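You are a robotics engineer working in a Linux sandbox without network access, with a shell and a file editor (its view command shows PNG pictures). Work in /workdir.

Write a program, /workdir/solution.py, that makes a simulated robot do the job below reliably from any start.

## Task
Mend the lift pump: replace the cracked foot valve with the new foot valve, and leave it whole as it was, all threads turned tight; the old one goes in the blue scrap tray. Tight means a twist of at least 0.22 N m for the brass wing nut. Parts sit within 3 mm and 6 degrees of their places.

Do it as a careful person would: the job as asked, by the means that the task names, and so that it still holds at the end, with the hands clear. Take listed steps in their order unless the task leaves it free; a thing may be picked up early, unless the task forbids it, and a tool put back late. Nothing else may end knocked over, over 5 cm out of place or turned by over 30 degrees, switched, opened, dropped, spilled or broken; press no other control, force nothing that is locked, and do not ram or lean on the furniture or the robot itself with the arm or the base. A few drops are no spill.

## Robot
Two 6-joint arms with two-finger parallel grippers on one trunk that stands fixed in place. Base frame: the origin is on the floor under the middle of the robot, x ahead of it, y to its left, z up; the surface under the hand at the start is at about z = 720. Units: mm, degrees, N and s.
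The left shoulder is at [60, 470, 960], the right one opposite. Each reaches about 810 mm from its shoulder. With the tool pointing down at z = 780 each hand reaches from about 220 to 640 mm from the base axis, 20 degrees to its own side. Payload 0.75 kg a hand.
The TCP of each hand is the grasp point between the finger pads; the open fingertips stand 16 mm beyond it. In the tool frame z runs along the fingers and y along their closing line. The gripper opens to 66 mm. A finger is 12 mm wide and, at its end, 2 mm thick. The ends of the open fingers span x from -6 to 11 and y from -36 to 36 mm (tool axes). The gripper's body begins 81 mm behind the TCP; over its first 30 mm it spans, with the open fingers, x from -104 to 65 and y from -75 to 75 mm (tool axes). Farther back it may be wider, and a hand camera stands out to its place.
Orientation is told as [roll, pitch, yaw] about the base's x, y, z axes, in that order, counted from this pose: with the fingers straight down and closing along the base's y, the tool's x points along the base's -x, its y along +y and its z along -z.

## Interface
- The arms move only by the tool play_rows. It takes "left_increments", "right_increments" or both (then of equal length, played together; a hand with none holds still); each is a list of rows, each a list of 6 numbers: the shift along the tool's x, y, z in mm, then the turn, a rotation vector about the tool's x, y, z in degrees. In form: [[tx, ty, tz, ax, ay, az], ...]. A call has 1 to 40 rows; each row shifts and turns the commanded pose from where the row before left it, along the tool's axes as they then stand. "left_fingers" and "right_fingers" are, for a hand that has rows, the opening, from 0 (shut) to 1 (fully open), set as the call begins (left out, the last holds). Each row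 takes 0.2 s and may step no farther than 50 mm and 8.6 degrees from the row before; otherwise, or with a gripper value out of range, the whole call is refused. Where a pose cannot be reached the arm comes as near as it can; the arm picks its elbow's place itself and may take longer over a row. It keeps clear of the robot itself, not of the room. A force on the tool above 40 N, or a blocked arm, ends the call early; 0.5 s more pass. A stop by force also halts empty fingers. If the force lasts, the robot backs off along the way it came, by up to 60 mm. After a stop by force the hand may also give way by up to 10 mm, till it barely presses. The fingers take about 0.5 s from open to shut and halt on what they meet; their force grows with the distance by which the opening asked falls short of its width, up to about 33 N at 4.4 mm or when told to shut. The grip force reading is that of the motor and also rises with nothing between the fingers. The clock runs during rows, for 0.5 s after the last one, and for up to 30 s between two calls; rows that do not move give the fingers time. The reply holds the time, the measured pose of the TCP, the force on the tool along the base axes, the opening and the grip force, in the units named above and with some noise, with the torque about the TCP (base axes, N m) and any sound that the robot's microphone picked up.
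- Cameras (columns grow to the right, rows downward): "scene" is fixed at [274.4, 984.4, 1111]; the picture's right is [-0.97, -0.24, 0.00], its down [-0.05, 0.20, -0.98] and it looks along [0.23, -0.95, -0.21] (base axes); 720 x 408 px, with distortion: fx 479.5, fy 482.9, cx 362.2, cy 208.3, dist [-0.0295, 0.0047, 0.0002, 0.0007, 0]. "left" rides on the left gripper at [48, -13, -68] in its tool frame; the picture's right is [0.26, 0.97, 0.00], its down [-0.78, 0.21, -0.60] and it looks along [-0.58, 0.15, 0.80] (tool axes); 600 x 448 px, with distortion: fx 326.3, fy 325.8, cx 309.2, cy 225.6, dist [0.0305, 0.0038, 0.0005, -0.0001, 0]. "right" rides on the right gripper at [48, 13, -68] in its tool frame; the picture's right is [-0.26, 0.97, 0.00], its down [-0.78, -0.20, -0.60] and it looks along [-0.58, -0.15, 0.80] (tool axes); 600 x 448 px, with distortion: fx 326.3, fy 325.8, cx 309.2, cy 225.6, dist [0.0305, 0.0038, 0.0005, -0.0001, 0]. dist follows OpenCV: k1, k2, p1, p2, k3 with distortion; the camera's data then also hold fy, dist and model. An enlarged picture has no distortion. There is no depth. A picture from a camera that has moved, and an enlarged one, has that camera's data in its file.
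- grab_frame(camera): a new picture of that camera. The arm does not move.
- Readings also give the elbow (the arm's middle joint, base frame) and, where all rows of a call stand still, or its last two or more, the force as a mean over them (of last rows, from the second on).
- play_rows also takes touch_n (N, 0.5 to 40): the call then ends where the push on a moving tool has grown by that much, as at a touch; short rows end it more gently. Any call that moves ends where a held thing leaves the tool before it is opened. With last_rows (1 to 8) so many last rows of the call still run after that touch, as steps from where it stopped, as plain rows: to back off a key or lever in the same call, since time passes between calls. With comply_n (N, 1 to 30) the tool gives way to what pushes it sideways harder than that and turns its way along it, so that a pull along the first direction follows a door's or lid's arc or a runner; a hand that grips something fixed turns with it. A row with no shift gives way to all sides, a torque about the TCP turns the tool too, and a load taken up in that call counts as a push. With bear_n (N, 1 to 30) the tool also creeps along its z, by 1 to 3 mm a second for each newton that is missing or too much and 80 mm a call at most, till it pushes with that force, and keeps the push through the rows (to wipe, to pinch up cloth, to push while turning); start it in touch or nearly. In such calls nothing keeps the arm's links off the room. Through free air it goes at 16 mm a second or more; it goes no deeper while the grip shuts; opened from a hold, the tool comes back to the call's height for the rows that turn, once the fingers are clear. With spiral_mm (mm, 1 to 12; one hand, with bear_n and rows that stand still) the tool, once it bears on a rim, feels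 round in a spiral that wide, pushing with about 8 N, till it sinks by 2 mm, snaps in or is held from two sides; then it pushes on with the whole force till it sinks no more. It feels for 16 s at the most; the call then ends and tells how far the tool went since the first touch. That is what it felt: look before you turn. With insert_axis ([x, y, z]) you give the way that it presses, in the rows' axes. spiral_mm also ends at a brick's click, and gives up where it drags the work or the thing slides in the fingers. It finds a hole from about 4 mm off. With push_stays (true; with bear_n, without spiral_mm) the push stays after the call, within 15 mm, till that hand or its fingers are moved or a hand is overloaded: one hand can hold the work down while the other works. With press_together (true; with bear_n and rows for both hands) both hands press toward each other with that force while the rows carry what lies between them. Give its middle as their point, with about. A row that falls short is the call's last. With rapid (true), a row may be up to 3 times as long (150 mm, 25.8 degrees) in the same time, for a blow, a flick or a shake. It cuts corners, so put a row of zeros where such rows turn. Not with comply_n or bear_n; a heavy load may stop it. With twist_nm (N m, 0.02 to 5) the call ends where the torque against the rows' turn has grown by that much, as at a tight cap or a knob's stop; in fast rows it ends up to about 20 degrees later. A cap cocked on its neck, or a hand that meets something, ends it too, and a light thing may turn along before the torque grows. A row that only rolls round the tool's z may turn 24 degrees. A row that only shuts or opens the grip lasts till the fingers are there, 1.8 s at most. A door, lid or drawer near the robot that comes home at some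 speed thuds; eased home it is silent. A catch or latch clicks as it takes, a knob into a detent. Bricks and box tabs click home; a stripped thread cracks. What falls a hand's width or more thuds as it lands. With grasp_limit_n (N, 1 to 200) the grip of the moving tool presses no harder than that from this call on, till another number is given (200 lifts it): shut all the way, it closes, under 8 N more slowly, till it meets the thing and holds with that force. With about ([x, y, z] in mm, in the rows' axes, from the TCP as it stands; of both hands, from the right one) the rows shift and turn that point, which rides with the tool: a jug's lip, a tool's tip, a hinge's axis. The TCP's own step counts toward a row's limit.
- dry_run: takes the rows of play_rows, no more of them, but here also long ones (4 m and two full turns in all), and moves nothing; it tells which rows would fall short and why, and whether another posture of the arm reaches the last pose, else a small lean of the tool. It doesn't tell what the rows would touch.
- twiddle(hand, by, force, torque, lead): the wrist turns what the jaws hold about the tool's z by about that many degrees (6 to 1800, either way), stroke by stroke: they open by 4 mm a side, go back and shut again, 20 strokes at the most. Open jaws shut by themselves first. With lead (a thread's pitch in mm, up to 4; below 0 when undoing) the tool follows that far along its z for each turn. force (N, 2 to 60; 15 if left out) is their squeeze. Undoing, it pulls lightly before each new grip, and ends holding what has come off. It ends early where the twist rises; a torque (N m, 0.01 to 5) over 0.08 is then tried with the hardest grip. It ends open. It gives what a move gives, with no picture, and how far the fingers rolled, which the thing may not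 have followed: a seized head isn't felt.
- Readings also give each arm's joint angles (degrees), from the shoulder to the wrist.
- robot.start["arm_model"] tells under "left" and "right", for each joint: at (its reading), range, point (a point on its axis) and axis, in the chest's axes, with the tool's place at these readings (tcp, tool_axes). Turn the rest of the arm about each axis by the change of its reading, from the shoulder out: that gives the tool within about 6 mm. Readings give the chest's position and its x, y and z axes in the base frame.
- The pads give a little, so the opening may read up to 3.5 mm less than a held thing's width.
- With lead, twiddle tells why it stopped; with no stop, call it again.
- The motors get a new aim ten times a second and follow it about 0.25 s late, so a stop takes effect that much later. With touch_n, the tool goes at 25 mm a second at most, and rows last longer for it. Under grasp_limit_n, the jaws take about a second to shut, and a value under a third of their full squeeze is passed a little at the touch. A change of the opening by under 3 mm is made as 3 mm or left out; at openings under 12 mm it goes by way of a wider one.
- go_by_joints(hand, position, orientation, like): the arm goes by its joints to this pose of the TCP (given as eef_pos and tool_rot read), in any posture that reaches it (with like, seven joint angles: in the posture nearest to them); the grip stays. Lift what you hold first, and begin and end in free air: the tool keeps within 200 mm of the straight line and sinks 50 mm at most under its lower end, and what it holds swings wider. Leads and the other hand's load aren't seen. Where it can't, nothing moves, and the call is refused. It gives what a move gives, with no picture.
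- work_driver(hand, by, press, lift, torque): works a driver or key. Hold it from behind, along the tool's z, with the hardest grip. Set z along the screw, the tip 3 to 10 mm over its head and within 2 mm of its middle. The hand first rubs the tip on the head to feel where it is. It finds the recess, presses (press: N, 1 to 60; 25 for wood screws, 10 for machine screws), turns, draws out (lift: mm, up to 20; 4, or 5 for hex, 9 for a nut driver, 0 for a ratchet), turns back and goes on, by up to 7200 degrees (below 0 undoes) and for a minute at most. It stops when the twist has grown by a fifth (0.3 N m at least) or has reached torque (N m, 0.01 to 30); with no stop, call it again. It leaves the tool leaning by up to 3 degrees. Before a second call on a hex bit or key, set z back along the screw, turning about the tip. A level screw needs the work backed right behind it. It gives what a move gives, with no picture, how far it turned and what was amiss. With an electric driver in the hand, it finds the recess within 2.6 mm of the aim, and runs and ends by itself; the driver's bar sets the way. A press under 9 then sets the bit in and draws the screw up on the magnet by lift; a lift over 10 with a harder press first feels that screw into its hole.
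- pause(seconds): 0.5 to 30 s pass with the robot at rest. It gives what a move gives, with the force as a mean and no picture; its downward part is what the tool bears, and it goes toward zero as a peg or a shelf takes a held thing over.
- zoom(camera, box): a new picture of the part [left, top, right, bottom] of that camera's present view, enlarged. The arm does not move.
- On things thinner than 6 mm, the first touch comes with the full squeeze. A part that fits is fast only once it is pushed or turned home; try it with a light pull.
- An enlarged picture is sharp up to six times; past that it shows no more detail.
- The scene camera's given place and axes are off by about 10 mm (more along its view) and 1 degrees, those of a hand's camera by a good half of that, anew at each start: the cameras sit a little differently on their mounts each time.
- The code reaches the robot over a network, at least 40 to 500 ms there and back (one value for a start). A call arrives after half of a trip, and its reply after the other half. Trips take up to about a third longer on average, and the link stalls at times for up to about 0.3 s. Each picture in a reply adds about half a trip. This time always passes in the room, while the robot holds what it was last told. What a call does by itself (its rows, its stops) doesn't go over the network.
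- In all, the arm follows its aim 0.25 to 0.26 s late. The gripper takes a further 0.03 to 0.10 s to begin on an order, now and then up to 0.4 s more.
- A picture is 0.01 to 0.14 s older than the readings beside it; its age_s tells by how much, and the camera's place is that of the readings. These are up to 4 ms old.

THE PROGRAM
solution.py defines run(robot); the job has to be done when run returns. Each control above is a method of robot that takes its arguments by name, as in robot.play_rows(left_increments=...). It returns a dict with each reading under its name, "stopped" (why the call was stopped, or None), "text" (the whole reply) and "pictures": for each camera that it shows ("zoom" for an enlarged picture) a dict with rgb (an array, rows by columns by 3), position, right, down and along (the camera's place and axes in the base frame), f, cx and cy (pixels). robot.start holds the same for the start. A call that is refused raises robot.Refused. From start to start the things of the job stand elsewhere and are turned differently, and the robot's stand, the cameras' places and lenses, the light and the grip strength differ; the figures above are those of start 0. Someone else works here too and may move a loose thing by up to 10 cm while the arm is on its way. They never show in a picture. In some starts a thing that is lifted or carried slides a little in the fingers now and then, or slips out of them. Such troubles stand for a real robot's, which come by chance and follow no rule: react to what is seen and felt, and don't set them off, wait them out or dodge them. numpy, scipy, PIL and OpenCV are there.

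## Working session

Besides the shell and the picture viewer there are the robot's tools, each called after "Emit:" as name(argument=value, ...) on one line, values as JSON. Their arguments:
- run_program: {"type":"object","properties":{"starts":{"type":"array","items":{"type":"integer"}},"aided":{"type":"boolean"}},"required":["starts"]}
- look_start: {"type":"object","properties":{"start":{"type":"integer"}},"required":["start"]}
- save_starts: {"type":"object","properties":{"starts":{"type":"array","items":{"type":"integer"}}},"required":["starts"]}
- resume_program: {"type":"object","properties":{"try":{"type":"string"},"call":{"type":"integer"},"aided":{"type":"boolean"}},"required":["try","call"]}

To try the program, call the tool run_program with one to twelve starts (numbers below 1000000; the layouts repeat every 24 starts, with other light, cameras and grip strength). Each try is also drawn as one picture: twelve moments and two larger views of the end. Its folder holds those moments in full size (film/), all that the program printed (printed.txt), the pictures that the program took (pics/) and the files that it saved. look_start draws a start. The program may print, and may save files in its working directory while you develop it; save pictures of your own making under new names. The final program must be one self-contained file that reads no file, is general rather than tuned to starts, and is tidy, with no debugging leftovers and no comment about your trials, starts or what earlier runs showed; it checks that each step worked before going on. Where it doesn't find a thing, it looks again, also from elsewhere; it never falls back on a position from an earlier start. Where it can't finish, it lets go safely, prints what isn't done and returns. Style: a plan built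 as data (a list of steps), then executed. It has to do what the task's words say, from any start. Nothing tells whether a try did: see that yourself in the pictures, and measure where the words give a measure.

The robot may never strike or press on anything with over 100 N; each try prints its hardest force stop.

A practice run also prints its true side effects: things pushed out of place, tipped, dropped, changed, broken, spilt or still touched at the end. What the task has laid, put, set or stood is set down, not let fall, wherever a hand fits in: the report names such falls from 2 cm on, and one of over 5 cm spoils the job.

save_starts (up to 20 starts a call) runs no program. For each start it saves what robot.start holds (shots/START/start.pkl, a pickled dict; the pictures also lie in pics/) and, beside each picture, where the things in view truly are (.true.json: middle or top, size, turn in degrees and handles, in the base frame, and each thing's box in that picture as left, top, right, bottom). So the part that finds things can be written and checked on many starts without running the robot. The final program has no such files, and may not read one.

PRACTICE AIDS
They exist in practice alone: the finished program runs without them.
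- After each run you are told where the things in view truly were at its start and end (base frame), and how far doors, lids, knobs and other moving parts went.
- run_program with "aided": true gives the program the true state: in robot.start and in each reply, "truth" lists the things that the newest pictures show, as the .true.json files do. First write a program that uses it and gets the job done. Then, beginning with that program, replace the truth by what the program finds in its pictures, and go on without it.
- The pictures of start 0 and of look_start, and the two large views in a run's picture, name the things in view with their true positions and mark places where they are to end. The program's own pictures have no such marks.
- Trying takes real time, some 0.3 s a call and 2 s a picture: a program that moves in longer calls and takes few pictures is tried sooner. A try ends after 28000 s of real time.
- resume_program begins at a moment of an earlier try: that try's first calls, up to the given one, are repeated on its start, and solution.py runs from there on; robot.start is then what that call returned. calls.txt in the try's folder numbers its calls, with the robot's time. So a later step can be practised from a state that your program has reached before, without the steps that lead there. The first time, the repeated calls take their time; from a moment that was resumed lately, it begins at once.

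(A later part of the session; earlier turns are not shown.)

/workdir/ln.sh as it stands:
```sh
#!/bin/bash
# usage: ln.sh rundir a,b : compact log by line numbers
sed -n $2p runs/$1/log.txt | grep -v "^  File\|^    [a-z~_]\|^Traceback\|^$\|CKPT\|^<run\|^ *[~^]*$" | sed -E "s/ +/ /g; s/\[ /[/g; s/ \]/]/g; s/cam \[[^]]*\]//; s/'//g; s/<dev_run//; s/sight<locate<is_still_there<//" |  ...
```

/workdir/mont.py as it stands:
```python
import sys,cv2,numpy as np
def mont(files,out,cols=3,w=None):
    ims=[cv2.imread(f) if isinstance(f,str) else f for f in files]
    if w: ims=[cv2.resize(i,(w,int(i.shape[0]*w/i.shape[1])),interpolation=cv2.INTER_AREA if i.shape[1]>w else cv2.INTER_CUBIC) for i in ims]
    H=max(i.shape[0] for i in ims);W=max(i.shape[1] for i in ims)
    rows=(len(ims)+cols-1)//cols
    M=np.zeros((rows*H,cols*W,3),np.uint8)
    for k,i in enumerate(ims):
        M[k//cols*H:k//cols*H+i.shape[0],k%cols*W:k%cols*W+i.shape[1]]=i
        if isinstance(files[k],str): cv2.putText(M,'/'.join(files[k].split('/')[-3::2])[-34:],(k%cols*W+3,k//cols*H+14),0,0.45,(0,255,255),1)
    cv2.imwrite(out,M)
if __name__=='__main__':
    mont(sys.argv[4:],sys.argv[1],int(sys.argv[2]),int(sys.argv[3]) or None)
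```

```bash
cd /workdir; n=$(grep -n "TROUBLE 7" runs/054_start113/log.txt | head -1 | cut -d: -f1); m=$(grep -n "===== 8" runs/054_start113/log.txt | head -1 | cut -d: -f1); W=150 ./ln.sh 054_start113 $n,$m | grep -v "touch_up\|move<travel<watch\|settle\|relax\|back_off\|truth pump plunger\|adjust" | awk '/LOOK close_in/{skip=0} {print}' | cut -c1-130 | head -150
```

```text
TROUBLE 7 Slip(staged)
[400] LOOK make_out<find<survey<gather [barrel, base]  {barrel: (120, 105), base: (340, 307)} 0.1s
 barrel [-119.35 -80.12 27.78 86.95] tilt 91 [-54.66 17.17]
 truth pump barrel [-160. -44.] z [-7. 73.] yaw 163.0 tilt 90
[404] LOOK make_out<survey<gather<recover [barrel, base]  {barrel: (106, 92), base: (208, 199)} 0.1s
 barrel [-119.25 -79.51 25.76 178.56] tilt 89 [-54.61 17.3]
 truth pump barrel [-160. -44.] z [-7. 73.] yaw 163.0 tilt 90
[404] LOOK make_out<survey<gather<recover [barrel, base]  {barrel: (101, 83), base: (222, 210)} 0.1s
 barrel [-119.33 -81.86 25.69 -178.43] tilt 87 [-54.29 18.13]
 truth pump barrel [-160. -44.] z [-7. 73.] yaw 163.0 tilt 90
[405] t=754 move<travel<close_in tips [-207.41 -51.98 110.96] yaw 161 q6 -157 lean 0.4  F [1 -1 3] Tz 0.09 w 66.0
[406] LOOK spot<close_in [barrel]  {barrel: (146, 131), base: (0, 0)} 0.1s
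 barrel [-119.74 -80.01 25.8 167.53] tilt 89 [-54.82 16.65]
 truth pump barrel [-160. -44.] z [-7. 73.] yaw 163.0 tilt 90
[410] LOOK spot<close_in [barrel]  {barrel: (171, 150), base: (0, 0)} 0.1s
 barrel [-119.98 -80.38 25.92 164.32] tilt 90 [-54.7 17.07]
 truth pump barrel [-160. -44.] z [-7. 73.] yaw 163.0 tilt 90
[412] t=770 feel<close_in<stand_barrel_up tips [-209.61 -50.7 21.11] yaw 162 q6 -141 lean 8.0  F [-1 0 3] Tz -0.08 w 66.0
[413] t=772 grip<shut_on<stand_barrel_up<gather tips [-209.01 -50.19 20.85] yaw 163 q6 -140 lean 8.2  F [0 -2 3] Tz -0.04 w 54.8
[414] t=776 move<stand_barrel_up<gather tips [-210.78 -50.7 92.43] yaw 163 q6 -154 lean 19.9  F [0 -1 -11] Tz 0.02 w 54.5
[415] LOOK stand_barrel_up<gather<recover<run [barrel]  {barrel: (300, 227), base: (0, 0)} 1.5s
 barrel [-126.18 -72.92 59.39 -139.48] tilt 65 [-50.25 12.78] hold [93.4 0.37 20.16] [-56.88 -0.44]
 truth pump barrel [-160. -41.] z [28. 145.] yaw -141.0 tilt 66
[416] t=783 move<travel<stand_barrel_up tips [-157.88 268.86 143.12] yaw -100 q6 -132 lean 21.6  F [-8 -4 -4] Tz -0.22 w 54.5
[417] t=791 move<travel<set_down tips [-159.51 269.67 131.62] yaw -100 q6 -150 lean 85.7  F [-5 -5 0] Tz 0.0 w 53.8
[418] t=792 move<set_down<stand_barrel_up tips [-160.15 269.93 104.54] yaw -100 q6 -151 lean 84.6  F [-7 -4 1] Tz -0.02 w 53.8
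[419] t=794 feel<set_down<stand_barrel_up tips [-158.92 273.3 96.69] yaw -101 q6 -151 lean 85.1  F [-10 -4 21] Tz -0.07 w 53.8
[425] LOOK make_out<find<survey<gather [barrel, base]  {barrel: (82, 53), base: (230, 209)} 0.0s
 barrel [-189.63 210.39 27.96 62.27] tilt 89 [-10.13 -56.39]
 truth pump barrel [-220. 165.] z [-19. 61.] yaw 80.0 tilt 90
[429] LOOK make_out<survey<gather<recover [barrel, base]  {barrel: (110, 94), base: (162, 150)} 0.1s
 barrel [-190.07 210.21 27.92 107.85] tilt 94 [-8.43 -56.55]
 truth pump barrel [-220. 165.] z [-19. 61.] yaw 80.0 tilt 90
[429] LOOK make_out<survey<gather<recover [barrel, base]  {barrel: (105, 80), base: (243, 225)} 0.1s
 barrel [-188.85 209.51 27.84 98.19] tilt 92 [-9.51 -56.47]
 truth pump barrel [-220. 165.] z [-19. 61.] yaw 80.0 tilt 90
[430] t=845 move<travel<close_in tips [-204.59 116.97 109.21] yaw -100 q6 -84 lean 0.8  F [2 0 3] Tz 0.07 w 65.7
[431] LOOK spot<close_in [barrel, base]  {barrel: (135, 122), base: (47, 43)} 0.1s
 barrel [-190.42 210.05 27.77 86.66] tilt 92 [-9.64 -56.46]
 truth pump barrel [-220. 165.] z [-19. 61.] yaw 80.0 tilt 90
[434] LOOK spot<close_in [barrel, base]  {barrel: (168, 144), base: (46, 44)} 0.1s
 barrel [-190.8 210.34 27.75 84.14] tilt 91 [-9.26 -56.54]
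 truth pump barrel [-220. 165.] z [-19. 61.] yaw 80.0 tilt 90
[436] t=858 feel<close_in<stand_barrel_up tips [-203.07 116.7 21.] yaw -99 q6 -87 lean 9.1  F [-5 1 4] Tz 0.01 w 65.7
[443] t=868 grip<shut_on<stand_barrel_up<gather tips [-204.28 117.16 19.37] yaw -99 q6 -86 lean 8.8  F [-5 2 3] Tz -0.03 w 54.8
[444] t=872 move<stand_barrel_up<gather tips [-204.53 115.5 92.72] yaw -99 q6 -132 lean 23.5  F [0 0 -12] Tz 0.01 w 54.5
[445] LOOK stand_barrel_up<gather<recover<run [barrel, base]  {barrel: (306, 195), base: (125, 120)} 1.0s
 barrel [-186.25 203.35 63.03 25.37] tilt 67 [-11.32 -51.37] hold [94.41 0.61 10.35] [-57.28 -0.09]
 truth pump barrel [-217. 161.] z [17. 134.] yaw 26.0 tilt 67
[446] t=877 move<travel<stand_barrel_up tips [-156.6 267. 140.66] yaw -80 q6 -116 lean 20.8  F [-7 -5 -5] Tz 0.04 w 54.5
[447] t=884 move<travel<set_down tips [-159.3 269.81 131.82] yaw -81 q6 -152 lean 88.5  F [-4 -6 0] Tz -0.03 w 54.5
[448] t=886 move<set_down<stand_barrel_up tips [-158.66 270.5 104.58] yaw -81 q6 -154 lean 86.7  F [-4 -6 1] Tz -0.06 w 54.5
[449] t=888 feel<set_down<stand_barrel_up tips [-159.14 268.09 96.13] yaw -81 q6 -155 lean 86.2  F [-6 -8 18] Tz 0.01 w 54.5
[455] LOOK make_out<find<survey<gather [barrel, head, base]  {barrel: (78, 72), head: (66, 62), base: (184, 169)} 0.1s
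 barrel [-157.63 270.4 0. 17.7] tilt 0 [0. 0.]
 truth pump barrel [-179. 263.] z [0. 100.] yaw 18.0 tilt 0
[459] LOOK make_out<survey<gather<recover [barrel, head, base]  {barrel: (65, 65), head: (92, 88), base: (57, 55)} 0.1s
 barrel [-157.84 272.48 0. 18.19] tilt 0 [0. 0.]
 truth pump barrel [-179. 263.] z [0. 100.] yaw 18.0 tilt 0
[459] LOOK make_out<survey<gather<recover [barrel, head, base]  {barrel: (71, 56), head: (65, 62), base: (201, 194)} 0.1s
 barrel [-157.81 271.45 0. 18.63] tilt 0 [0. 0.]
 truth pump barrel [-179. 263.] z [0. 100.] yaw 18.0 tilt 0
[460] t=937 move<travel<close_in tips [-148.91 245.25 159.71] yaw -66 q6 -58 lean 13.3  F [2 0 4] Tz -0.08 w 43.9
[461] LOOK close_in<reach_for [head, barrel, base]  {head: (187, 156), barrel: (90, 86), base: (225, 214)} 0.1s
 head [-150.61 251.94 101.54 100.] tilt 12 [4.26 -10.95]
 truth pump head [-149. 249.] z [93. 133.] yaw 100.0 tilt 12
[463] LOOK close_in<reach_for [head, barrel, base]  {head: (217, 173), barrel: (99, 87), base: (195, 185)} 0.2s
 head [-150.79 252.12 101.58 100.03] tilt 12 [4.24 -10.9]
 truth pump head [-149. 249.] z [93. 133.] yaw 100.0 tilt 12
[465] t=946 feel<close_in<reach_for tips [-148.05 247.14 115.6] yaw -65 q6 -57 lean 11.7  F [1 -1 2] Tz -0.05 w 43.9
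[466] t=948 grip<shut_on<reach_for<square tips [-148.04 247.24 115.46] yaw -65 q6 -57 lean 11.7  F [1 0 4] Tz 0.01 w 23.8
[467] t=952 feel<square<gather tips [-155.73 265.86 118.91] yaw -65 q6 -77 lean 0.4  F [9 -1 -2] Tz 0.04 w 23.8
[471] t=960 feel<square<gather tips [-160.59 270.03 119.02] yaw -146 q6 -158 lean 0.3  F [8 2 -4] Tz 0.08 w 23.8
[476] LOOK make_out<find<survey<gather [barrel, head, base]  {barrel: (55, 47), head: (79, 72), base: (113, 64)} 0.1s
 barrel [-159.34 275.87 0. 19.23] tilt 0 [0. 0.]
 truth pump barrel [-180. 268.] z [0. 100.] yaw 19.0 tilt 0
[480] LOOK make_out<survey<gather<recover [barrel, head, base]  {barrel: (64, 64), head: (86, 81), base: (56, 53)} 0.1s
 barrel [-159.24 277.62 0. 19.67] tilt 0 [0. 0.]
 truth pump barrel [-180. 268.] z [0. 100.] yaw 19.0 tilt 0
[480] LOOK make_out<survey<gather<recover [barrel, head, base]  {barrel: (53, 41), head: (86, 82), base: (205, 190)} 0.1s
 barrel [-158.73 275.76 0. 19.27] tilt 0 [0. 0.]
 truth pump barrel [-180. 268.] z [0. 100.] yaw 19.0 tilt 0
[481] t=1008 move<travel<close_in tips [-155.81 268.89 159.19] yaw -63 q6 -74 lean 0.5  F [2 1 4] Tz 0.02 w 43.6
[482] LOOK close_in<reach_for [head, barrel, base]  {head: (173, 150), barrel: (73, 52), base: (246, 232)} 0.2s
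 head [-157.39 272.23 100.54 12.07] tilt 0 [0.01 -0.12]
 truth pump head [-156. 271.] z [100. 124.] yaw 12.0 tilt 0
[485] LOOK close_in<reach_for [head, barrel, base]  {head: (202, 167), barrel: (99, 66), base: (227, 213)} 0.2s
 head [-157.69 272.39 100.56 12.14] tilt 0 [-0.09 -0.12]
 truth pump head [-156. 271.] z [100. 124.] yaw 12.0 tilt 0
[486] t=1017 feel<close_in<reach_for tips [-155.86 270.08 115.15] yaw -63 q6 -75 lean 0.3  F [1 0 4] Tz 0.18 w 43.6
[487] t=1018 grip<shut_on<reach_for<square tips [-156.71 269.92 114.49] yaw -63 q6 -75 lean 0.2  F [1 -1 3] Tz 0.15 w 23.8
[488] t=1020 feel<square<gather tips [-156.81 270.09 114.46] yaw -64 q6 -76 lean 0.3  F [5 -2 3] Tz 0.09 w 23.8
[494] t=1028 feel<square<gather tips [-157.39 273.05 116.97] yaw -56 q6 -69 lean 0.1  F [-1 0 -8] Tz -0.1 w 23.8
[499] LOOK make_out<find<survey<gather [barrel, head, base]  {barrel: (68, 56), head: (88, 81), base: (97, 92)} 0.1s
 barrel [-159.03 276.69 0. 19.38] tilt 0 [0. 0.]
 truth pump barrel [-180. 268.] z [0. 100.] yaw 19.0 tilt 0
[503] LOOK make_out<survey<gather<recover [barrel, head, base]  {barrel: (61, 61), head: (81, 75), base: (52, 51)} 0.1s
 barrel [-159.36 278.44 0. 19.7] tilt 0 [0. 0.]
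 truth pump barrel [-180. 268.] z [0. 100.] yaw 19.0 tilt 0
[503] LOOK make_out<survey<gather<recover [barrel, head, base]  {barrel: (53, 39), head: (95, 90), base: (204, 190)} 0.1s
 barrel [-157.9 275.8 0. 18.3] tilt 0 [0. 0.]
 truth pump barrel [-180. 268.] z [0. 100.] yaw 19.0 tilt 0
[504] t=1068 move<travel<close_in tips [-153.6 270.25 158.39] yaw -64 q6 -76 lean 0.4  F [2 2 4] Tz 0.1 w 43.6
[505] LOOK close_in<reach_for [head, barrel, base]  {head: (161, 147), barrel: (81, 57), base: (256, 236)} 0.2s
 head [-158.32 273.57 100.47 10.58] tilt 1 [0.59 0.14]
 truth pump head [-157. 273.] z [100. 124.] yaw 10.0 tilt 0
[507] LOOK close_in<reach_for [head, barrel, base]  {head: (195, 163), barrel: (90, 64), base: (247, 233)} 0.2s
 head [-158.72 273.73 100.6 10.71] tilt 0 [0.27 -0.07]
 truth pump head [-157. 273.] z [100. 124.] yaw 10.0 tilt 0
[509] t=1078 feel<close_in<reach_for tips [-157.12 270.66 115.52] yaw -64 q6 -76 lean 0.2  F [2 0 4] Tz -0.16 w 43.6
[510] t=1079 grip<shut_on<reach_for<square tips [-157.62 270.55 114.71] yaw -64 q6 -76 lean 0.3  F [3 0 4] Tz -0.14 w 23.8
[511] t=1081 feel<square<gather tips [-157.39 270.62 116.63] yaw -63 q6 -76 lean 0.6  F [8 1 -4] Tz -0.08 w 23.8
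[514] t=1085 feel<square<gather tips [-158.4 272.82 116.55] yaw -55 q6 -68 lean 0.4  F [-7 -3 -1] Tz -0.08 w 23.8
[519] LOOK make_out<find<survey<gather [barrel, head, base]  {barrel: (65, 50), head: (95, 91), base: (91, 82)} 0.1s
 barrel [-159.29 276.95 0. 18.8] tilt 0 [0. 0.]
 truth pump barrel [-181. 269.] z [0. 100.] yaw 19.0 tilt 0
[523] LOOK make_out<survey<gather<recover [barrel, head, base]  {barrel: (60, 60), head: (85, 81), base: (55, 51)} 0.1s
 barrel [-159.73 278.51 0. 19.15] tilt 0 [0. 0.]
 truth pump barrel [-181. 269.] z [0. 100.] yaw 19.0 tilt 0
[523] LOOK make_out<survey<gather<recover [barrel, head, base]  {barrel: (51, 37), head: (86, 81), base: (206, 191)} 0.1s
 barrel [-159.35 276.61 0. 18.61] tilt 0 [0. 0.]
 truth pump barrel [-181. 269.] z [0. 100.] yaw 19.0 tilt 0
[524] t=1125 move<travel<close_in tips [-158.03 266.84 161.66] yaw -62 q6 -73 lean 0.4  F [2 2 3] Tz -0.11 w 43.6
[525] LOOK close_in<reach_for [head, barrel, base]  {head: (181, 160), barrel: (75, 55), base: (234, 222)} 0.2s
 head [-159.12 273.74 100.55 13.11] tilt 0 [0.16 -0.2]
 truth pump head [-158. 273.] z [100. 124.] yaw 13.0 tilt 0
[527] LOOK close_in<reach_for [head, barrel, base]  {head: (204, 173), barrel: (94, 67), base: (217, 203)} 0.2s
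 head [-159.25 273.95 100.7 13.21] tilt 0 [0.24 -0.19]
 truth pump head [-158. 273.] z [100. 124.] yaw 13.0 tilt 0
[528] t=1132 feel<close_in<reach_for tips [-157.72 270.7 114.36] yaw -62 q6 -74 lean 0.3  F [0 0 3] Tz -0.06 w 43.6
[529] t=1133 grip<shut_on<reach_for<square tips [-157.82 270.87 114.22] yaw -61 q6 -73 lean 0.3  F [2 1 4] Tz 0.01 w 23.8
[530] t=1135 feel<square<gather tips [-157.7 271.03 114.15] yaw -62 q6 -74 lean 0.3  F [4 0 6] Tz 0.09 w 23.8
[537] t=1144 feel<square<gather tips [-159.65 272.89 117.58] yaw -56 q6 -69 lean 0.2  F [7 1 -6] Tz -0.04 w 23.8
[545] LOOK make_out<find<survey<gather [barrel, head, base]  {barrel: (64, 47), head: (93, 87), base: (94, 89)} 0.1s
 barrel [-159.2 277.62 0. 18.9] tilt 0 [0. 0.]
 truth pump barrel [-181. 269.] z [0. 100.] yaw 19.0 tilt 0
[549] LOOK make_out<survey<gather<recover [barrel, head, base]  {barrel: (59, 59), head: (81, 77), base: (52, 48)} 0.1s
 barrel [-159.49 279.24 0. 19.39] tilt 0 [0. 0.]
 truth pump barrel [-181. 269.] z [0. 100.] yaw 19.0 tilt 0
[549] LOOK make_out<survey<gather<recover [barrel, head, base]  {barrel: (49, 36), head: (94, 88), base: (202, 187)} 0.1s
 barrel [-159.26 277.34 0. 18.7] tilt 0 [0. 0.]
 truth pump barrel [-181. 269.] z [0. 100.] yaw 19.0 tilt 0
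[550] t=1188 move<travel<close_in tips [-156.26 272.19 161.11] yaw -64 q6 -76 lean 0.4  F [1 0 4] Tz 0.08 w 43.6
[551] LOOK close_in<reach_for [head, barrel, base]  {head: (169, 150), barrel: (80, 56), base: (244, 234)} 0.2s
 head [-158.96 274.93 100.53 11.29] tilt 0 [0.12 -0.12]
 truth pump head [-158. 274.] z [100. 124.] yaw 11.0 tilt 0
[554] LOOK close_in<reach_for [head, barrel, base]  {head: (205, 171), barrel: (87, 62), base: (229, 211)} 0.2s
 head [-159.32 275.14 100.57 11.44] tilt 0 [-0.03 -0.15]
 truth pump head [-158. 274.] z [100. 124.] yaw 11.0 tilt 0
[555] t=1197 feel<close_in<reach_for tips [-157.02 272.02 113.87] yaw -64 q6 -75 lean 0.2  F [2 0 4] Tz 0.08 w 43.6
```

```bash
cd /workdir; n=$(grep -n "TROUBLE 7" runs/054_start121/log.txt | head -1 | cut -d: -f1); W=150 ./ln.sh 054_start121 $n,99999 | grep -v "touch_up\|move<travel<watch\|settle\|relax\|back_off\|adjust" | cut -c1-135 | head -130
```

```text
TROUBLE 7 Trouble(staged)
[327] LOOK has_only_head<recover<run [head, base]  {head: (247, 235), base: (175, 110)} 1.1s
 head [-100.12 1.48 203.43 -6.45] tilt 1 [-0.94 -0.47] hold [2.86 0.13 24.39] [0.81 -0.02]
 truth pump head [-100. 2.] z [201. 228.] yaw -7.0 tilt 1
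[328] LOOK spot<sight<leave_head<recover [base]  {barrel: (30, 2), base: (173, 111)} 0.2s
 truth pump barrel [-22. 1.] z [40. 140.] yaw 1.0 tilt 0
 truth pump plunger [1. 1.] z [59. 190.] yaw 2.0 tilt 0
[329] t=602 feel<leave_head<recover tips [-99.72 2.6 267.74] yaw 60 q6 82 lean 0.5  F [1 0 -6] Tz -0.11 w 53.3
 [330] play_rows: heard: thud | stopped in row 12 (left hand): the held thing left the tool; the commanded pose is now the measured one
TROUBLE 7 Slip(a part slipped out of the fingers)
[336] LOOK make_out<find<survey<gather [barrel, base]  {barrel: (54, 34), base: (308, 281)} 0.1s
 barrel [-0.07 0.76 40. -0.1] tilt 0 [0. 0.]
 truth pump barrel [-22. 1.] z [40. 140.] yaw 1.0 tilt 0
 truth pump plunger [1. 1.] z [59. 190.] yaw 2.0 tilt 0
[340] LOOK make_out<survey<gather<recover [barrel, base]  {barrel: (74, 68), base: (297, 239)} 0.1s
 barrel [0.82 1.01 40. 0.45] tilt 0 [0. 0.]
 truth pump barrel [-22. 1.] z [40. 140.] yaw 1.0 tilt 0
 truth pump plunger [1. 1.] z [59. 190.] yaw 2.0 tilt 0
[340] LOOK make_out<survey<gather<recover [barrel, base]  {barrel: (71, 61), base: (325, 298)} 0.1s
 barrel [0.96 1.17 40. 1.13] tilt 0 [0. 0.]
 truth pump barrel [-22. 1.] z [40. 140.] yaw 1.0 tilt 0
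 truth pump plunger [1. 1.] z [59. 190.] yaw 2.0 tilt 0
[340] LOOK sight<survey<gather<recover [plunger, barrel, base]  {plunger: (43, 29), barrel: (74, 68), base: (297, 237)} 0.6s
 plunger [0.97 0.87 59.57 0.4] tilt 0 [-0.3 0.21]
 truth pump plunger [1. 1.] z [59. 190.] yaw 2.0 tilt 0
[340] LOOK sight<survey<gather<recover [plunger, barrel, base]  {plunger: (37, 24), barrel: (71, 62), base: (327, 301)} 0.7s
 plunger [0.97 1.04 58.35 1.19] tilt 2 [-1.81 1.33]
 truth pump plunger [1. 1.] z [59. 190.] yaw 2.0 tilt 0
[346] LOOK spot<find<survey<gather<recover [head]  {head: (98, 94), base: (14, 14)} 0.1s
 head [24.87 214.71 0. -5.6] tilt 0 [0. 0.]
 truth pump head [26. 214.] z [0. 24.] yaw -6.0 tilt 0
[347] t=676 move<travel<close_in tips [1.35 3.82 220.32] yaw -29 q6 -11 lean 2.0  F [-9 4 -1] Tz 0.11 w 33.8
[348] LOOK close_in<reach_for [barrel, base]  {plunger: (79, 29), barrel: (74, 73), base: (204, 178)} 1.1s
 truth pump plunger [1. 1.] z [59. 190.] yaw 2.0 tilt 0
[350] LOOK close_in [barrel, base]  {plunger: (58, 26), barrel: (100, 93), base: (285, 259)} 1.1s
 truth pump plunger [1. 1.] z [59. 190.] yaw 2.0 tilt 0
[352] LOOK close_in [barrel, base]  {plunger: (55, 17), barrel: (91, 81), base: (310, 266)} 1.1s
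 truth pump plunger [1. 1.] z [59. 190.] yaw 2.0 tilt 0
TROUBLE 7 Trouble(the plunger is not seen)
[358] LOOK make_out<find<survey<gather [barrel, base]  {barrel: (61, 45), base: (358, 333)} 0.1s
 barrel [0.5 0.89 40. 0.99] tilt 0 [0. 0.]
 truth pump barrel [-22. 1.] z [40. 140.] yaw 1.0 tilt 0
 truth pump plunger [1. 1.] z [59. 190.] yaw 2.0 tilt 0
[362] LOOK make_out<survey<gather<recover [barrel, base]  {barrel: (72, 68), base: (301, 228)} 0.1s
 barrel [0.99 1.01 40. 0.56] tilt 0 [0. 0.]
 truth pump barrel [-22. 1.] z [40. 140.] yaw 1.0 tilt 0
 truth pump plunger [1. 1.] z [59. 190.] yaw 2.0 tilt 0
[362] LOOK make_out<survey<gather<recover [barrel, base]  {barrel: (68, 61), base: (330, 301)} 0.1s
 barrel [0.75 1.09 40. 0.92] tilt 0 [0. 0.]
 truth pump barrel [-22. 1.] z [40. 140.] yaw 1.0 tilt 0
 truth pump plunger [1. 1.] z [59. 190.] yaw 2.0 tilt 0
[362] LOOK sight<survey<gather<recover [plunger, barrel, base]  {plunger: (38, 28), barrel: (70, 64), base: (301, 233)} 0.7s
 plunger [0.97 0.86 58.04 0.75] tilt 2 [-1.53 -1.22]
 truth pump plunger [1. 1.] z [59. 190.] yaw 2.0 tilt 0
[362] LOOK sight<survey<gather<recover [plunger, barrel, base]  {plunger: (37, 21), barrel: (68, 61), base: (329, 301)} 0.8s
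 plunger [0.84 1.06 57.18 0.91] tilt 2 [-1.36 0.92]
 truth pump plunger [1. 1.] z [59. 190.] yaw 2.0 tilt 0
[363] t=718 move<travel<close_in tips [-0.53 1.99 216.52] yaw -44 q6 -27 lean 1.3  F [1 1 4] Tz -0.09 w 33.8
[364] LOOK close_in<reach_for [barrel, base]  {plunger: (84, 39), barrel: (79, 75), base: (205, 180)} 1.2s
 truth pump plunger [1. 1.] z [59. 190.] yaw 2.0 tilt 0
[366] LOOK close_in [barrel, base]  {plunger: (55, 23), barrel: (103, 89), base: (279, 255)} 1.1s
 truth pump plunger [1. 1.] z [59. 190.] yaw 2.0 tilt 0
[368] LOOK close_in [barrel, base]  {plunger: (51, 15), barrel: (90, 80), base: (306, 268)} 1.2s
 truth pump plunger [1. 1.] z [59. 190.] yaw 2.0 tilt 0
TROUBLE 7 Trouble(the plunger is not seen)
[374] LOOK make_out<find<survey<gather [barrel, base]  {barrel: (61, 45), base: (370, 342)} 0.1s
 barrel [0.54 0.93 40. 1.14] tilt 0 [0. 0.]
 truth pump barrel [-22. 1.] z [40. 140.] yaw 1.0 tilt 0
 truth pump plunger [1. 1.] z [59. 190.] yaw 2.0 tilt 0
[378] LOOK make_out<survey<gather<recover [barrel, base]  {barrel: (77, 70), base: (293, 237)} 0.1s
 barrel [0.8 0.95 40. 0.67] tilt 0 [0. 0.]
 truth pump barrel [-22. 1.] z [40. 140.] yaw 1.0 tilt 0
 truth pump plunger [1. 1.] z [59. 190.] yaw 2.0 tilt 0
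[378] LOOK make_out<survey<gather<recover [barrel, base]  {barrel: (73, 65), base: (330, 298)} 0.1s
 barrel [0.68 0.98 40. 0.87] tilt 0 [0. 0.]
 truth pump barrel [-22. 1.] z [40. 140.] yaw 1.0 tilt 0
 truth pump plunger [1. 1.] z [59. 190.] yaw 2.0 tilt 0
[378] LOOK sight<survey<gather<recover [plunger, barrel, base]  {plunger: (43, 29), barrel: (78, 71), base: (294, 238)} 0.7s
 plunger [0.89 0.83 59.62 0.62] tilt 0 [-0.34 0.15]
 truth pump plunger [1. 1.] z [59. 190.] yaw 2.0 tilt 0
[378] LOOK sight<survey<gather<recover [plunger, barrel, base]  {plunger: (39, 23), barrel: (72, 63), base: (332, 303)} 0.8s
 plunger [0.75 0.95 59.63 0.91] tilt 0 [-0.26 0.09]
 truth pump plunger [1. 1.] z [59. 190.] yaw 2.0 tilt 0
[379] t=764 move<travel<close_in tips [26.3 217.24 58.09] yaw 55 q6 45 lean 0.6  F [1 0 4] Tz -0.18 w 43.9
[380] LOOK spot<close_in [head]  {head: (226, 212), base: (0, 0)} 0.2s
 head [25.11 214.73 0. -5.65] tilt 0 [0. 0.]
 truth pump head [26. 214.] z [0. 24.] yaw -6.0 tilt 0
[382] LOOK spot<close_in [head]  {head: (236, 215), base: (0, 0)} 0.2s
 head [24.99 214.82 0. -5.78] tilt 0 [0. 0.]
 truth pump head [26. 214.] z [0. 24.] yaw -6.0 tilt 0
[383] t=771 feel<close_in<reach_for tips [25.28 217.18 12.98] yaw 54 q6 45 lean 0.4  F [-4 -2 5] Tz -0.06 w 44.3
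[384] t=773 grip<shut_on<reach_for<pick_up tips [25.51 217.51 12.99] yaw 54 q6 45 lean 0.4  F [-8 -2 4] Tz -0.08 w 24.5
 [385] play_rows: stopped in row 5 (left hand): the held thing left the tool; the commanded pose is now the measured one
TROUBLE 7 Slip(a part slipped out of the fingers)
```

```bash
cd /workdir/runs/054_start121; python ../../mont.py /tmp/m.png 3 600 f0340_plunger.jpg f0348* f0350*; cd /workdir; cat src/d_find.py | sed -n 1,140p
```

```text
# ---------------------------------------------------------------- finding things in a picture

def dots(r, z, paint, weight, n=8):
    return [(*point, paint, weight / n) for point in ring(r, z, n=n)]


# Where, about a thing's axis, its paints should (+) and should not (-) show, however it is turned.
MARKS = {
    "pump": [*(d for z in (50, 80, 110, 140) for d in dots(12, z, GREEN, 0.25, 4)), *dots(6, 197, RED, 0.6, 4),
             *dots(56, 20, WOOD, 0.7, 12), *dots(130, 90, GREEN, -0.7), *dots(130, 0, WOOD, -0.4)],
    "barrel": [*dots(10, 45, GREEN, 0.3), *dots(28, 45, GREEN, 0.4, 12), *dots(46, 45, GREEN, 0.5, 16),
               *dots(115, 45, GREEN, -1, 12)],
    "head": [*dots(9, 24, BRASS, 0.5), *dots(22, 12, GREEN, 0.7), *dots(85, 6, GREEN, -1, 12)],
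    "new valve": [*dots(4, 20, BRASS, 0.5), *dots(16, 10, LEATHER, 0.7), *dots(16, 10, WOOD, -0.3),
                  *dots(42, 4, LEATHER, -1, 12), *dots(42, 4, WOOD, 0.7, 12)],
    "old valve": [*dots(4, 20, GREEN, 0.5), *dots(16, 10, DARK, 0.7), *dots(42, 4, DARK, -1, 12)],
    "nut": [*dots(6, 9, BRASS, 1), *dots(22, 4, LEATHER, -0.6, 12), *dots(22, 4, WOOD, 0.5, 12), *dots(34, 9, BRASS, -1, 12)],
    "knob": [*dots(8, 22, RED, 1), *dots(38, 22, RED, -1, 12)],
    "tray": [*dots(20, 15, BLUE, 0.4), *dots(42, 15, BLUE, 0.6), *dots(100, 15, BLUE, -1, 12)],
}

# How a loose part can rest: the headings worth trying when it stands, and its tilts and spins when it has fallen.
HEADINGS = {"barrel": range(0, 360, 30), "head": range(-90, 90, 30), "valve": [0], "nut": range(0, 180, 30), "knob": [0],
            "tray": range(0, 360, 30)}
FALLS = {"knob": [(73, 0), (90, 0), (180, 0)], "valve": [(133, 0), (180, 0)], "barrel": [(90, 92), (90, -92)],
         "nut": [(44, 90), (90, 19), (90, -19), (121, 0), (180, 0)]}

# The plunger can tip about its piston.
TIPPED = [pose((0, 0, 30), turn) @ upright(0, 0, -30) @ ON_BARREL["plunger"] for turn in ring(12, 0, n=6)]


def kind_of(name):
    return name.split()[-1]


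def middle_of(name, T):
    return apply(T, (0, 0, BOUNDS[name].middle[2]))


def place_of(name, T):
    """The point under a part's middle that is as low as the part."""
    return np.r_[middle_of(name, T)[:2], apply(T, SKINS[name])[:, 2].min()]


def resting(name, T, place):
    return shifted(T, place - place_of(name, T))


def rests(name, place):
    """Poses that a part may have at a place."""
    kind = kind_of(name)
    turns = [upright(0, 0, 0, heading) @ pose(turn=(0, tilt, 0)) @ upright(0, 0, 0, spin)
             for tilt, spin in [(0, 0), *FALLS.get(kind, ())]
             for heading in (range(0, 360, 36) if tilt % 180 else HEADINGS[kind])]
    return [resting(name, T, place) for T in turns]


def stands(T):
    return tilt_of(T) < 25


def spots(view, camera, marks, middle, reach, step, shown=1.0):
    """The three places on the table, best first, where the colours of the shown pixels suit the marks."""
    run = np.arange(-reach, reach + 1, step)
    x, y = np.meshgrid(middle[0] + run, middle[1] + run)
    seen = apply(inv(camera), np.stack([x, y, 0 * x], -1))
    score, maps = np.zeros(x.shape, np.float32), view.maps * shown
    for *offset, paint, weight in marks:
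        pixels = view.project(seen + np.array(offset) @ camera[:3, :3]).clip(-9, 2000)
        score += weight * sample(maps[paint], pixels) * view.inside(pixels, 0)
    score = cv2.GaussianBlur(score, (0, 0), 1.0)
    peaks = np.argwhere((score >= cv2.dilate(score, np.ones((9, 9)))) & (score > 0.2))
    return [(x[i, j], y[i, j]) for i, j in sorted(peaks, key=lambda p: -score[p[0], p[1]])[:3]]


def sifted(view, camera, name, poses, keep):
    """Slides a part about level from each pose to where the paints best suit its outline. Gives the best few."""
    run = np.linspace(-0.7, 0.7, 29) * BOUNDS[name].radius
    shifts, rated = np.array([(x, y, 0) for x in run for y in run]), []
    for T in poses:
        line = Outline(view, [(SHAPES[name], inv(camera) @ T)], 1)
        if len(line.who) >= 8:
            pixels = view.project(apply(inv(camera), apply(T, line.points)[:, None] + shifts)).clip(-9, 2000)
            across = line.across[:, None] * (run[1] - run[0]) * view.focal[0] / norm(T[:3, 3] - camera[:3, 3])
            change = sum(line.likeness(pixels - d * across) - line.likeness(pixels + d * across) for d in (0.6, 1.4))
            merit = ((change.clip(0, 2) - 0.6) * view.inside(pixels)).sum(0)
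            rated.append((merit.max(), shifted(T, shifts[merit.argmax()])))
    return [T for _, T in sorted(rated, key=lambda entry: -entry[0])[:keep]]


def narrowing(view, distance, error):
    """How far, round by round, to seek edges that are at first off by about this many mm."""
    first = float(np.clip(error * view.focal[0] / distance, 4, 40))
    return [*np.geomspace(first, 2.5, 2 + int(np.log(first / 2.5) / 0.4)), 2]


def find_mount(views, nominal):
    """Where the camera sits on the hand, and how surely, from both fingers' outline at several openings; or None."""
    mount, root = nominal, np.diag([5, 5, 9, 0.45, 0.45, 0.45])
    starts = [np.array([x, 0, z, 0, 0, 0]) for x in (0, -1.3, 1.3) for z in (0, -1.2, 1.2)]

    def worse_finger(fit):
        return min(fit.share([0]), fit.share([1]))

    for view, opening in views:
        def place(x):
            return finger_bodies(mount @ nudge(root @ x), opening)

        fit = max((Fit(view, place, 2, x, narrowing(view, 80, 9)) for x in starts), key=worse_finger)
        if worse_finger(fit) < 0.4:
            return None
        mount, root, starts = mount @ nudge(root @ fit.x), root @ np.linalg.cholesky(fit.cov), starts[:1]
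    return mount, root @ root.T


WHOLE_PUMP = ["base", "barrel", "head", "knob"]


def find_pump(view, camera, doubt, middle, reach, yaws):
    """The best fit of the whole pump to a picture whose camera is off by about `doubt`, or None."""
    best, spread = None, np.r_[doubt, 15, 15, 15]
    for x0, y0 in spots(view, camera, MARKS["pump"], middle, reach, 6):
        reaches = narrowing(view, norm(camera[:3, 3] - (x0, y0, 80)), 24)
        for yaw in yaws:
            def pump(x, start=upright(x0, y0, 0, yaw)):
                return start @ upright(*(x * spread)[6:8], 0, x[8] * spread[8])

            def place(x):
                T = inv(camera @ nudge(x[:6] * spread[:6])) @ pump(x)
                return [(SHAPES[name], T @ SEATS[name]) for name in WHOLE_PUMP]

            fit = Fit(view, place, len(WHOLE_PUMP), np.zeros(9), reaches)
            fit.pump, fit.camera = pump(fit.x), camera @ nudge(fit.x[:6] * spread[:6])
            if fit.count()[1] > 50 and (best is None or fit.merit() > best.merit()):
                best = fit
        if best and best.share() > 0.6:
            break
    return best if best and best.share() > 0.45 else None
```

View /tmp/m.png

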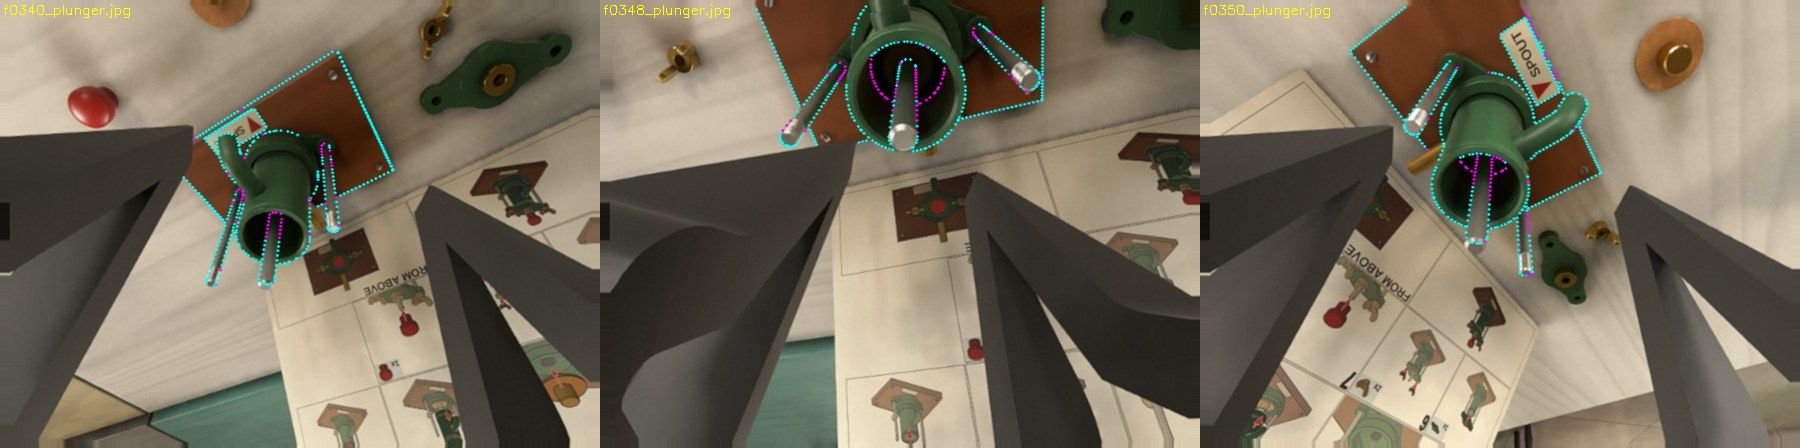

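```bash
cd /workdir; n=$(grep -n "TROUBLE 7" runs/054_start319/log.txt | head -1 | cut -d: -f1); m=$(grep -n "TROUBLE 7 Cramped" runs/054_start319/log.txt | head -1 | cut -d: -f1); W=150 ./ln.sh 054_start319 $n,$m | grep -v "touch_up\|move<travel<watch\|settle\|relax\|adjust\|truth pump plunger" | cut -c1-125 | head -120; grep -A22 "TROUBLE 7 Trouble('the joints" runs/054_start319/log.txt | grep "File" | sed 's/.*, in //' | tr '\n' ' '; grep -n "class Outline" -A48 src/c_view.py
```

```text
TROUBLE 7 Slip(staged)
[443] t=847 move<back_off<free_hand tips [-38.09 3.66 220.58] yaw 59 q6 -21 lean 7.7  F [5 4 -3] Tz 0.01 w 0.0
[444] t=849 grip<back_off<free_hand<recover tips [-38.49 3.65 220.67] yaw 59 q6 -21 lean 7.6  F [0 1 -4] Tz -0.01 w 65.7
[446] LOOK make_out<find<survey<gather [base]  {barrel: (104, 38), base: (437, 383)} 0.1s
 truth pump barrel [-183.14 21.92] z [-29. 90.] yaw -36.0 tilt 103
[448] LOOK make_out<find<survey<gather [base]  {barrel: (6, 3), head: (0, 0), base: (200, 186)} 0.1s
 truth pump barrel [-183.14 21.92] z [-29. 90.] yaw -36.0 tilt 103
[450] LOOK make_out<find<survey<gather [base]  {barrel: (26, 8), head: (4, 4), base: (224, 216)} 0.2s
 truth pump barrel [-183.14 21.92] z [-29. 90.] yaw -36.0 tilt 103
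[452] LOOK make_out<find<survey<gather [barrel, base]  {barrel: (33, 20), head: (24, 13), base: (235, 224)} 0.1s
 barrel [-163.23 -1.18 0. -96.74] tilt 0 [0. 0.]
 truth pump barrel [-183.14 21.92] z [-29. 90.] yaw -36.0 tilt 103
[456] LOOK make_out<survey<gather<recover [base]  {barrel: (11, 1), head: (0, 0), base: (272, 245)} 0.1s
 truth pump barrel [-183.14 21.92] z [-29. 90.] yaw -36.0 tilt 103
[456] LOOK make_out<survey<gather<recover [base]  {barrel: (29, 1), head: (0, 0), base: (247, 171)} 0.1s
 truth pump barrel [-183.14 21.92] z [-29. 90.] yaw -36.0 tilt 103
TROUBLE 7 Trouble(the pictures of the barrel do not agree)
[459] t=921 grip<back_off<free_hand<recover tips [-240.43 78.09 222.63] yaw -48 q6 -143 lean 26.4  F [3 4 1] Tz -0.03 w 65.7
[460] t=923 move<back_off<free_hand tips [-238.17 77.46 271.41] yaw -49 q6 -143 lean 30.6  F [13 17 4] Tz 0.01 w 65.7
[462] LOOK make_out<find<survey<gather [barrel, base]  {barrel: (79, 53), base: (307, 250)} 0.0s
 barrel [-227.49 55.7 28.23 -169.08] tilt 85 [36.25 -44.14]
 truth pump barrel [-183.14 21.92] z [-29. 90.] yaw -36.0 tilt 103
[466] LOOK make_out<survey<gather<recover [base]  {barrel: (89, 34), base: (303, 277)} 0.1s
 truth pump barrel [-183.14 21.92] z [-29. 90.] yaw -36.0 tilt 103
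[466] LOOK make_out<survey<gather<recover [barrel, base]  {barrel: (116, 69), base: (193, 173)} 0.1s
 barrel [-227.01 49.97 28.55 -165.75] tilt 84 [31.89 -47.2]
 truth pump barrel [-183.14 21.92] z [-29. 90.] yaw -36.0 tilt 103
[467] t=956 move<travel<close_in tips [-172.3 -28.24 123.69] yaw -56 q6 -149 lean 0.2  F [1 1 4] Tz -0.03 w 65.7
[468] LOOK spot<close_in [barrel, base]  {barrel: (123, 78), base: (162, 158)} 0.1s
 barrel [-229.42 51.1 28.82 -156.83] tilt 76 [30.95 -46.33]
 truth pump barrel [-183.14 21.92] z [-29. 90.] yaw -36.0 tilt 103
[470] LOOK spot<close_in [barrel, base]  {barrel: (172, 106), base: (160, 144)} 0.1s
 barrel [-229.58 51.51 29.03 -157.66] tilt 76 [30.96 -46.27]
 truth pump barrel [-183.14 21.92] z [-29. 90.] yaw -36.0 tilt 103
[472] t=966 feel<close_in<stand_barrel_up tips [-178.02 -24.88 45.97] yaw -56 q6 -152 lean 7.2  F [1 1 3] Tz 0.03 w 65.7
[473] t=967 grip<shut_on<stand_barrel_up<gather tips [-177.72 -24.95 45.43] yaw -56 q6 -152 lean 7.2  F [7 9 5] Tz 0.0 w 55.5
[474] t=971 move<stand_barrel_up<gather tips [-179.42 -27.76 113.48] yaw -57 q6 -156 lean 16.2  F [2 2 -9] Tz -0.11 w 55.5
[475] LOOK stand_barrel_up<gather<recover<run [barrel, base]  {barrel: (243, 145), base: (131, 92)} 1.2s
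 barrel [-212.99 35.34 55.26 -142.73] tilt 47 [19.12 -37.38] hold [83.63 -0.73 55.06] [-50.25 0.41]
 truth pump barrel [-172.53 7.07] z [15. 150.] yaw -5.0 tilt 133
[476] t=976 move<travel<stand_barrel_up tips [-172.95 -203.88 145.61] yaw -40 q6 -147 lean 19.9  F [6 9 -6] Tz -0.11 w 55.5
[477] t=981 move<travel<set_down tips [-172.69 -203.72 155.78] yaw -40 q6 -151 lean 60.6  F [-5 -11 -2] Tz -0.03 w 55.5
[480] t=988 move<travel<set_down tips [-173.75 -202.45 137.43] yaw -40 q6 -152 lean 60.1  F [-4 -8 8] Tz -0.04 w 55.5
[481] t=990 move<set_down<stand_barrel_up tips [-173.94 -204.66 100.6] yaw -40 q6 -153 lean 60.0  F [0 1 0] Tz 0.05 w 55.5
[482] t=991 feel<set_down<stand_barrel_up tips [-176.45 -203.18 91.2] yaw -41 q6 -154 lean 59.3  F [-7 -12 16] Tz 0.13 w 55.5
[484] t=994 grip<back_off<set_down<stand_barrel_up tips [-178.62 -201.7 87.12] yaw -41 q6 -154 lean 58.0  F [0 -2 1] Tz 0.04 
TROUBLE 7 Trouble(the joints cannot go that way)
[487] t=997 grip<back_off<free_hand<recover tips [-181.45 -200.39 83.24] yaw -41 q6 -153 lean 56.6  F [-1 -2 1] Tz -0.07 w 66
[488] t=999 move<back_off<free_hand tips [-232.29 -158.07 116.82] yaw -40 q6 -147 lean 55.7  F [-6 -16 2] Tz -0.04 w 66.0
[489] t=1006 move<back_off<free_hand tips [-236.7 -155.51 200.89] yaw -41 q6 -143 lean 0.8  F [6 9 -1] Tz -0.08 w 66.0
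[491] LOOK make_out<find<survey<gather [barrel]  {barrel: (77, 52), base: (1, 1)} 0.0s
 barrel [-182.33 -198.71 0. 150.47] tilt 0 [0. 0.]
 truth pump barrel [-159.1 -191.63] z [0. 100.] yaw 16.0 tilt 180
[495] LOOK make_out<survey<gather<recover [barrel, base]  {barrel: (76, 62), base: (207, 181)} 0.0s
 barrel [-181.82 -198.74 0. -151.26] tilt 0 [0. 0.]
 truth pump barrel [-159.1 -191.63] z [0. 100.] yaw 16.0 tilt 180
[495] LOOK make_out<survey<gather<recover [barrel, base]  {barrel: (107, 55), base: (98, 93)} 0.0s
 barrel [-182.16 -198.86 0. -145.49] tilt 0 [0. 0.]
 truth pump barrel [-159.1 -191.63] z [0. 100.] yaw 16.0 tilt 180
[495] LOOK sight<survey<gather<recover [barrel, base]  {plunger: (33, 9), barrel: (70, 64), base: (209, 183)} 0.5s
[495] LOOK sight<survey<gather<recover [barrel, base]  {plunger: (40, 13), barrel: (108, 59), base: (98, 93)} 0.5s
[497] LOOK spot<find<survey<gather<recover [head, base]  {head: (103, 59), base: (307, 261)} 0.7s
 head [-225.92 88.28 0. -86.84] tilt 0 [0. 0.]
 truth pump head [-225.57 82.73] z [0. 24.] yaw -87.0 tilt 180
TROUBLE 7 Cramped(the hand has no room at the head)
dev_run recover gather stand_barrel_up set_down back_off move 62:class Outline:
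63-    """Points along the lines where the first `traced` bodies should show a change of paint."""
64-
65-    def __init__(self, view, bodies, traced, spacing=4.0):
66-        found = [np.zeros((0, 7))]
67-        for i, (hulls, T) in enumerate(bodies[:traced]):
68-            eye = inv(T)[:3, 3]
69-            for h in hulls:
70-                if not h.traced:
71-                    continue
72-                a, b = h.points[h.outline(eye).T]
73-                length = norm(view.project(apply(T, a)) - view.project(apply(T, b))).clip(1e-6, 1500) / spacing
74-                run = np.r_[0, np.cumsum(length)]
75-                at = np.arange(0.5, run[-1])
76-                k = np.searchsorted(run, at) - 1
77-                along = (b - a)[k]
78-                found.append(np.c_[a[k] + along * ((at - run[k]) / length[k])[:, None],
79-                                   along / norm(along)[:, None], np.full(len(k), i)])
80-        found = np.vstack(found)
81-        self.points, self.who = found[:, :3], found[:, 6].astype(int)
82-        seen = self.placed(bodies)
83-        pixels = view.project(seen)
84-        across = (view.project(self.placed(bodies, 0.1 * found[:, 3:6])) - pixels)[:, ::-1] * [1, -1]
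85-        across /= norm(across)[:, None] + 1e-9
86-        k = np.nonzero((seen[:, 2] > 15) & view.inside(pixels))[0]
87-        probes = np.vstack([pixels[k] + d * across[k] for d in (0, -0.4, 0.4, -2, 2)])
88-        depth, paint, _ = (a.reshape(5, -1) for a in cast(bodies, view.rays(probes)))
89-        far = norm(seen[k])
90-        clear = ((depth[0] > far - 0.6) & (depth[1:3].min(0) < far + 4)
91-                 & (paint[1] != paint[2]) & (paint[1] == paint[3]) & (paint[2] == paint[4]))
92-        k = k[clear]
93-        self.points, self.who, self.pixels, self.across = self.points[k], self.who[k], pixels[k], across[k]
94-        self.before, self.after = paint[1][clear], paint[2][clear]
95-        self.view, self.targets, self.matched = view, self.pixels, np.zeros(len(k), bool)
96-
97-    def placed(self, bodies, offset=0.0):
98-        T = np.array([T for _, T in bodies])[self.who]
99-        return np.einsum("nij,nj->ni", T[:, :3, :3], self.points + offset) + T[:, :3, 3]
100-
101-    def likeness(self, pixels):
102-        """For each point, how much more its row of pixels looks like the paint before its line than like that after it."""
103-        likeness = np.zeros(pixels.shape[:2], np.float32)
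104-        for paint in set(self.before) | set(self.after):
105-            sign = (self.before == paint) * 1.0 - (self.after == paint)
106-            likeness += sign[:, None] * sample(self.view.maps[paint], pixels)
107-        return likeness
108-
109-    def match(self, reach):
110-        """Seeks, across each line, the place where the picture shows the expected change; between greys, any change."""
```

```bash
cd /workdir/runs/054_start319; python ../../mont.py /tmp/m.png 3 560 f0446* f0462* f0470*
```

```text
(no output)
```

View /tmp/m.png

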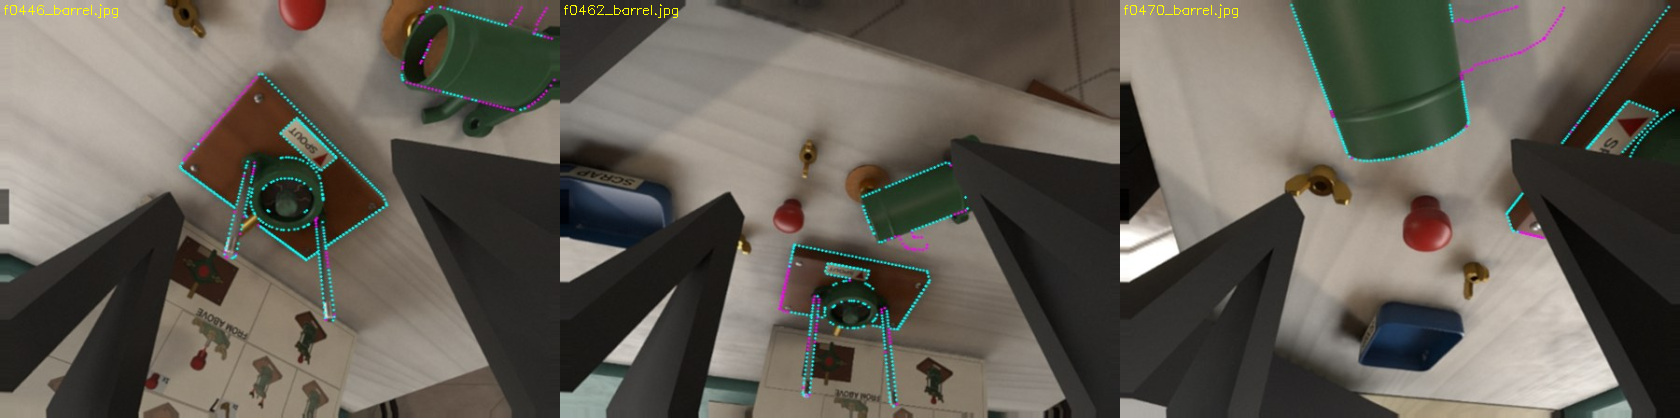

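```bash
cd /workdir; grep -n "^def drum" -A4 src/a_geom.py; grep -n "^def turned" -A4 src/a_geom.py; grep -n "^def prism" -A3 src/a_geom.py;  grep -n "^def pipe" -A5 src/a_geom.py; grep -n "def lacks" -A10 src/c_view.py
```

```text
149:def drum(r, z0, z1, paint, at=(0, 0), n=48, traced=True):
150-    return turned([(r, z0), (r, z1)], paint, at, n, traced)
151-
152-
153-def prism(corners, z0, z1, paint, traced=True):
145:def turned(profile, paint, at=(0, 0), n=48, traced=True):
146-    return Hull(np.vstack([ring(r, z, at, n) for r, z in profile]), paint, traced)
147-
148-
149-def drum(r, z0, z1, paint, at=(0, 0), n=48, traced=True):
153:def prism(corners, z0, z1, paint, traced=True):
154-    return Hull([(x, y, z) for x, y in corners for z in (z0, z1)], paint, traced)
155-
156-
165:def pipe(a, b, r, paint, traced=True):
166-    R = Rot.align_vectors([np.subtract(b, a)], [[0, 0, 1]])[0].as_matrix()
167-    return Hull(np.vstack([ring(r, 0, n=24) @ R.T + end for end in (a, b)]), paint, traced)
168-
169-
170-def skin(hulls):
173:    def lacks(self, bodies):
174-        return self.count(bodies)[0] >= 40 and self.share(bodies) < 0.3
```

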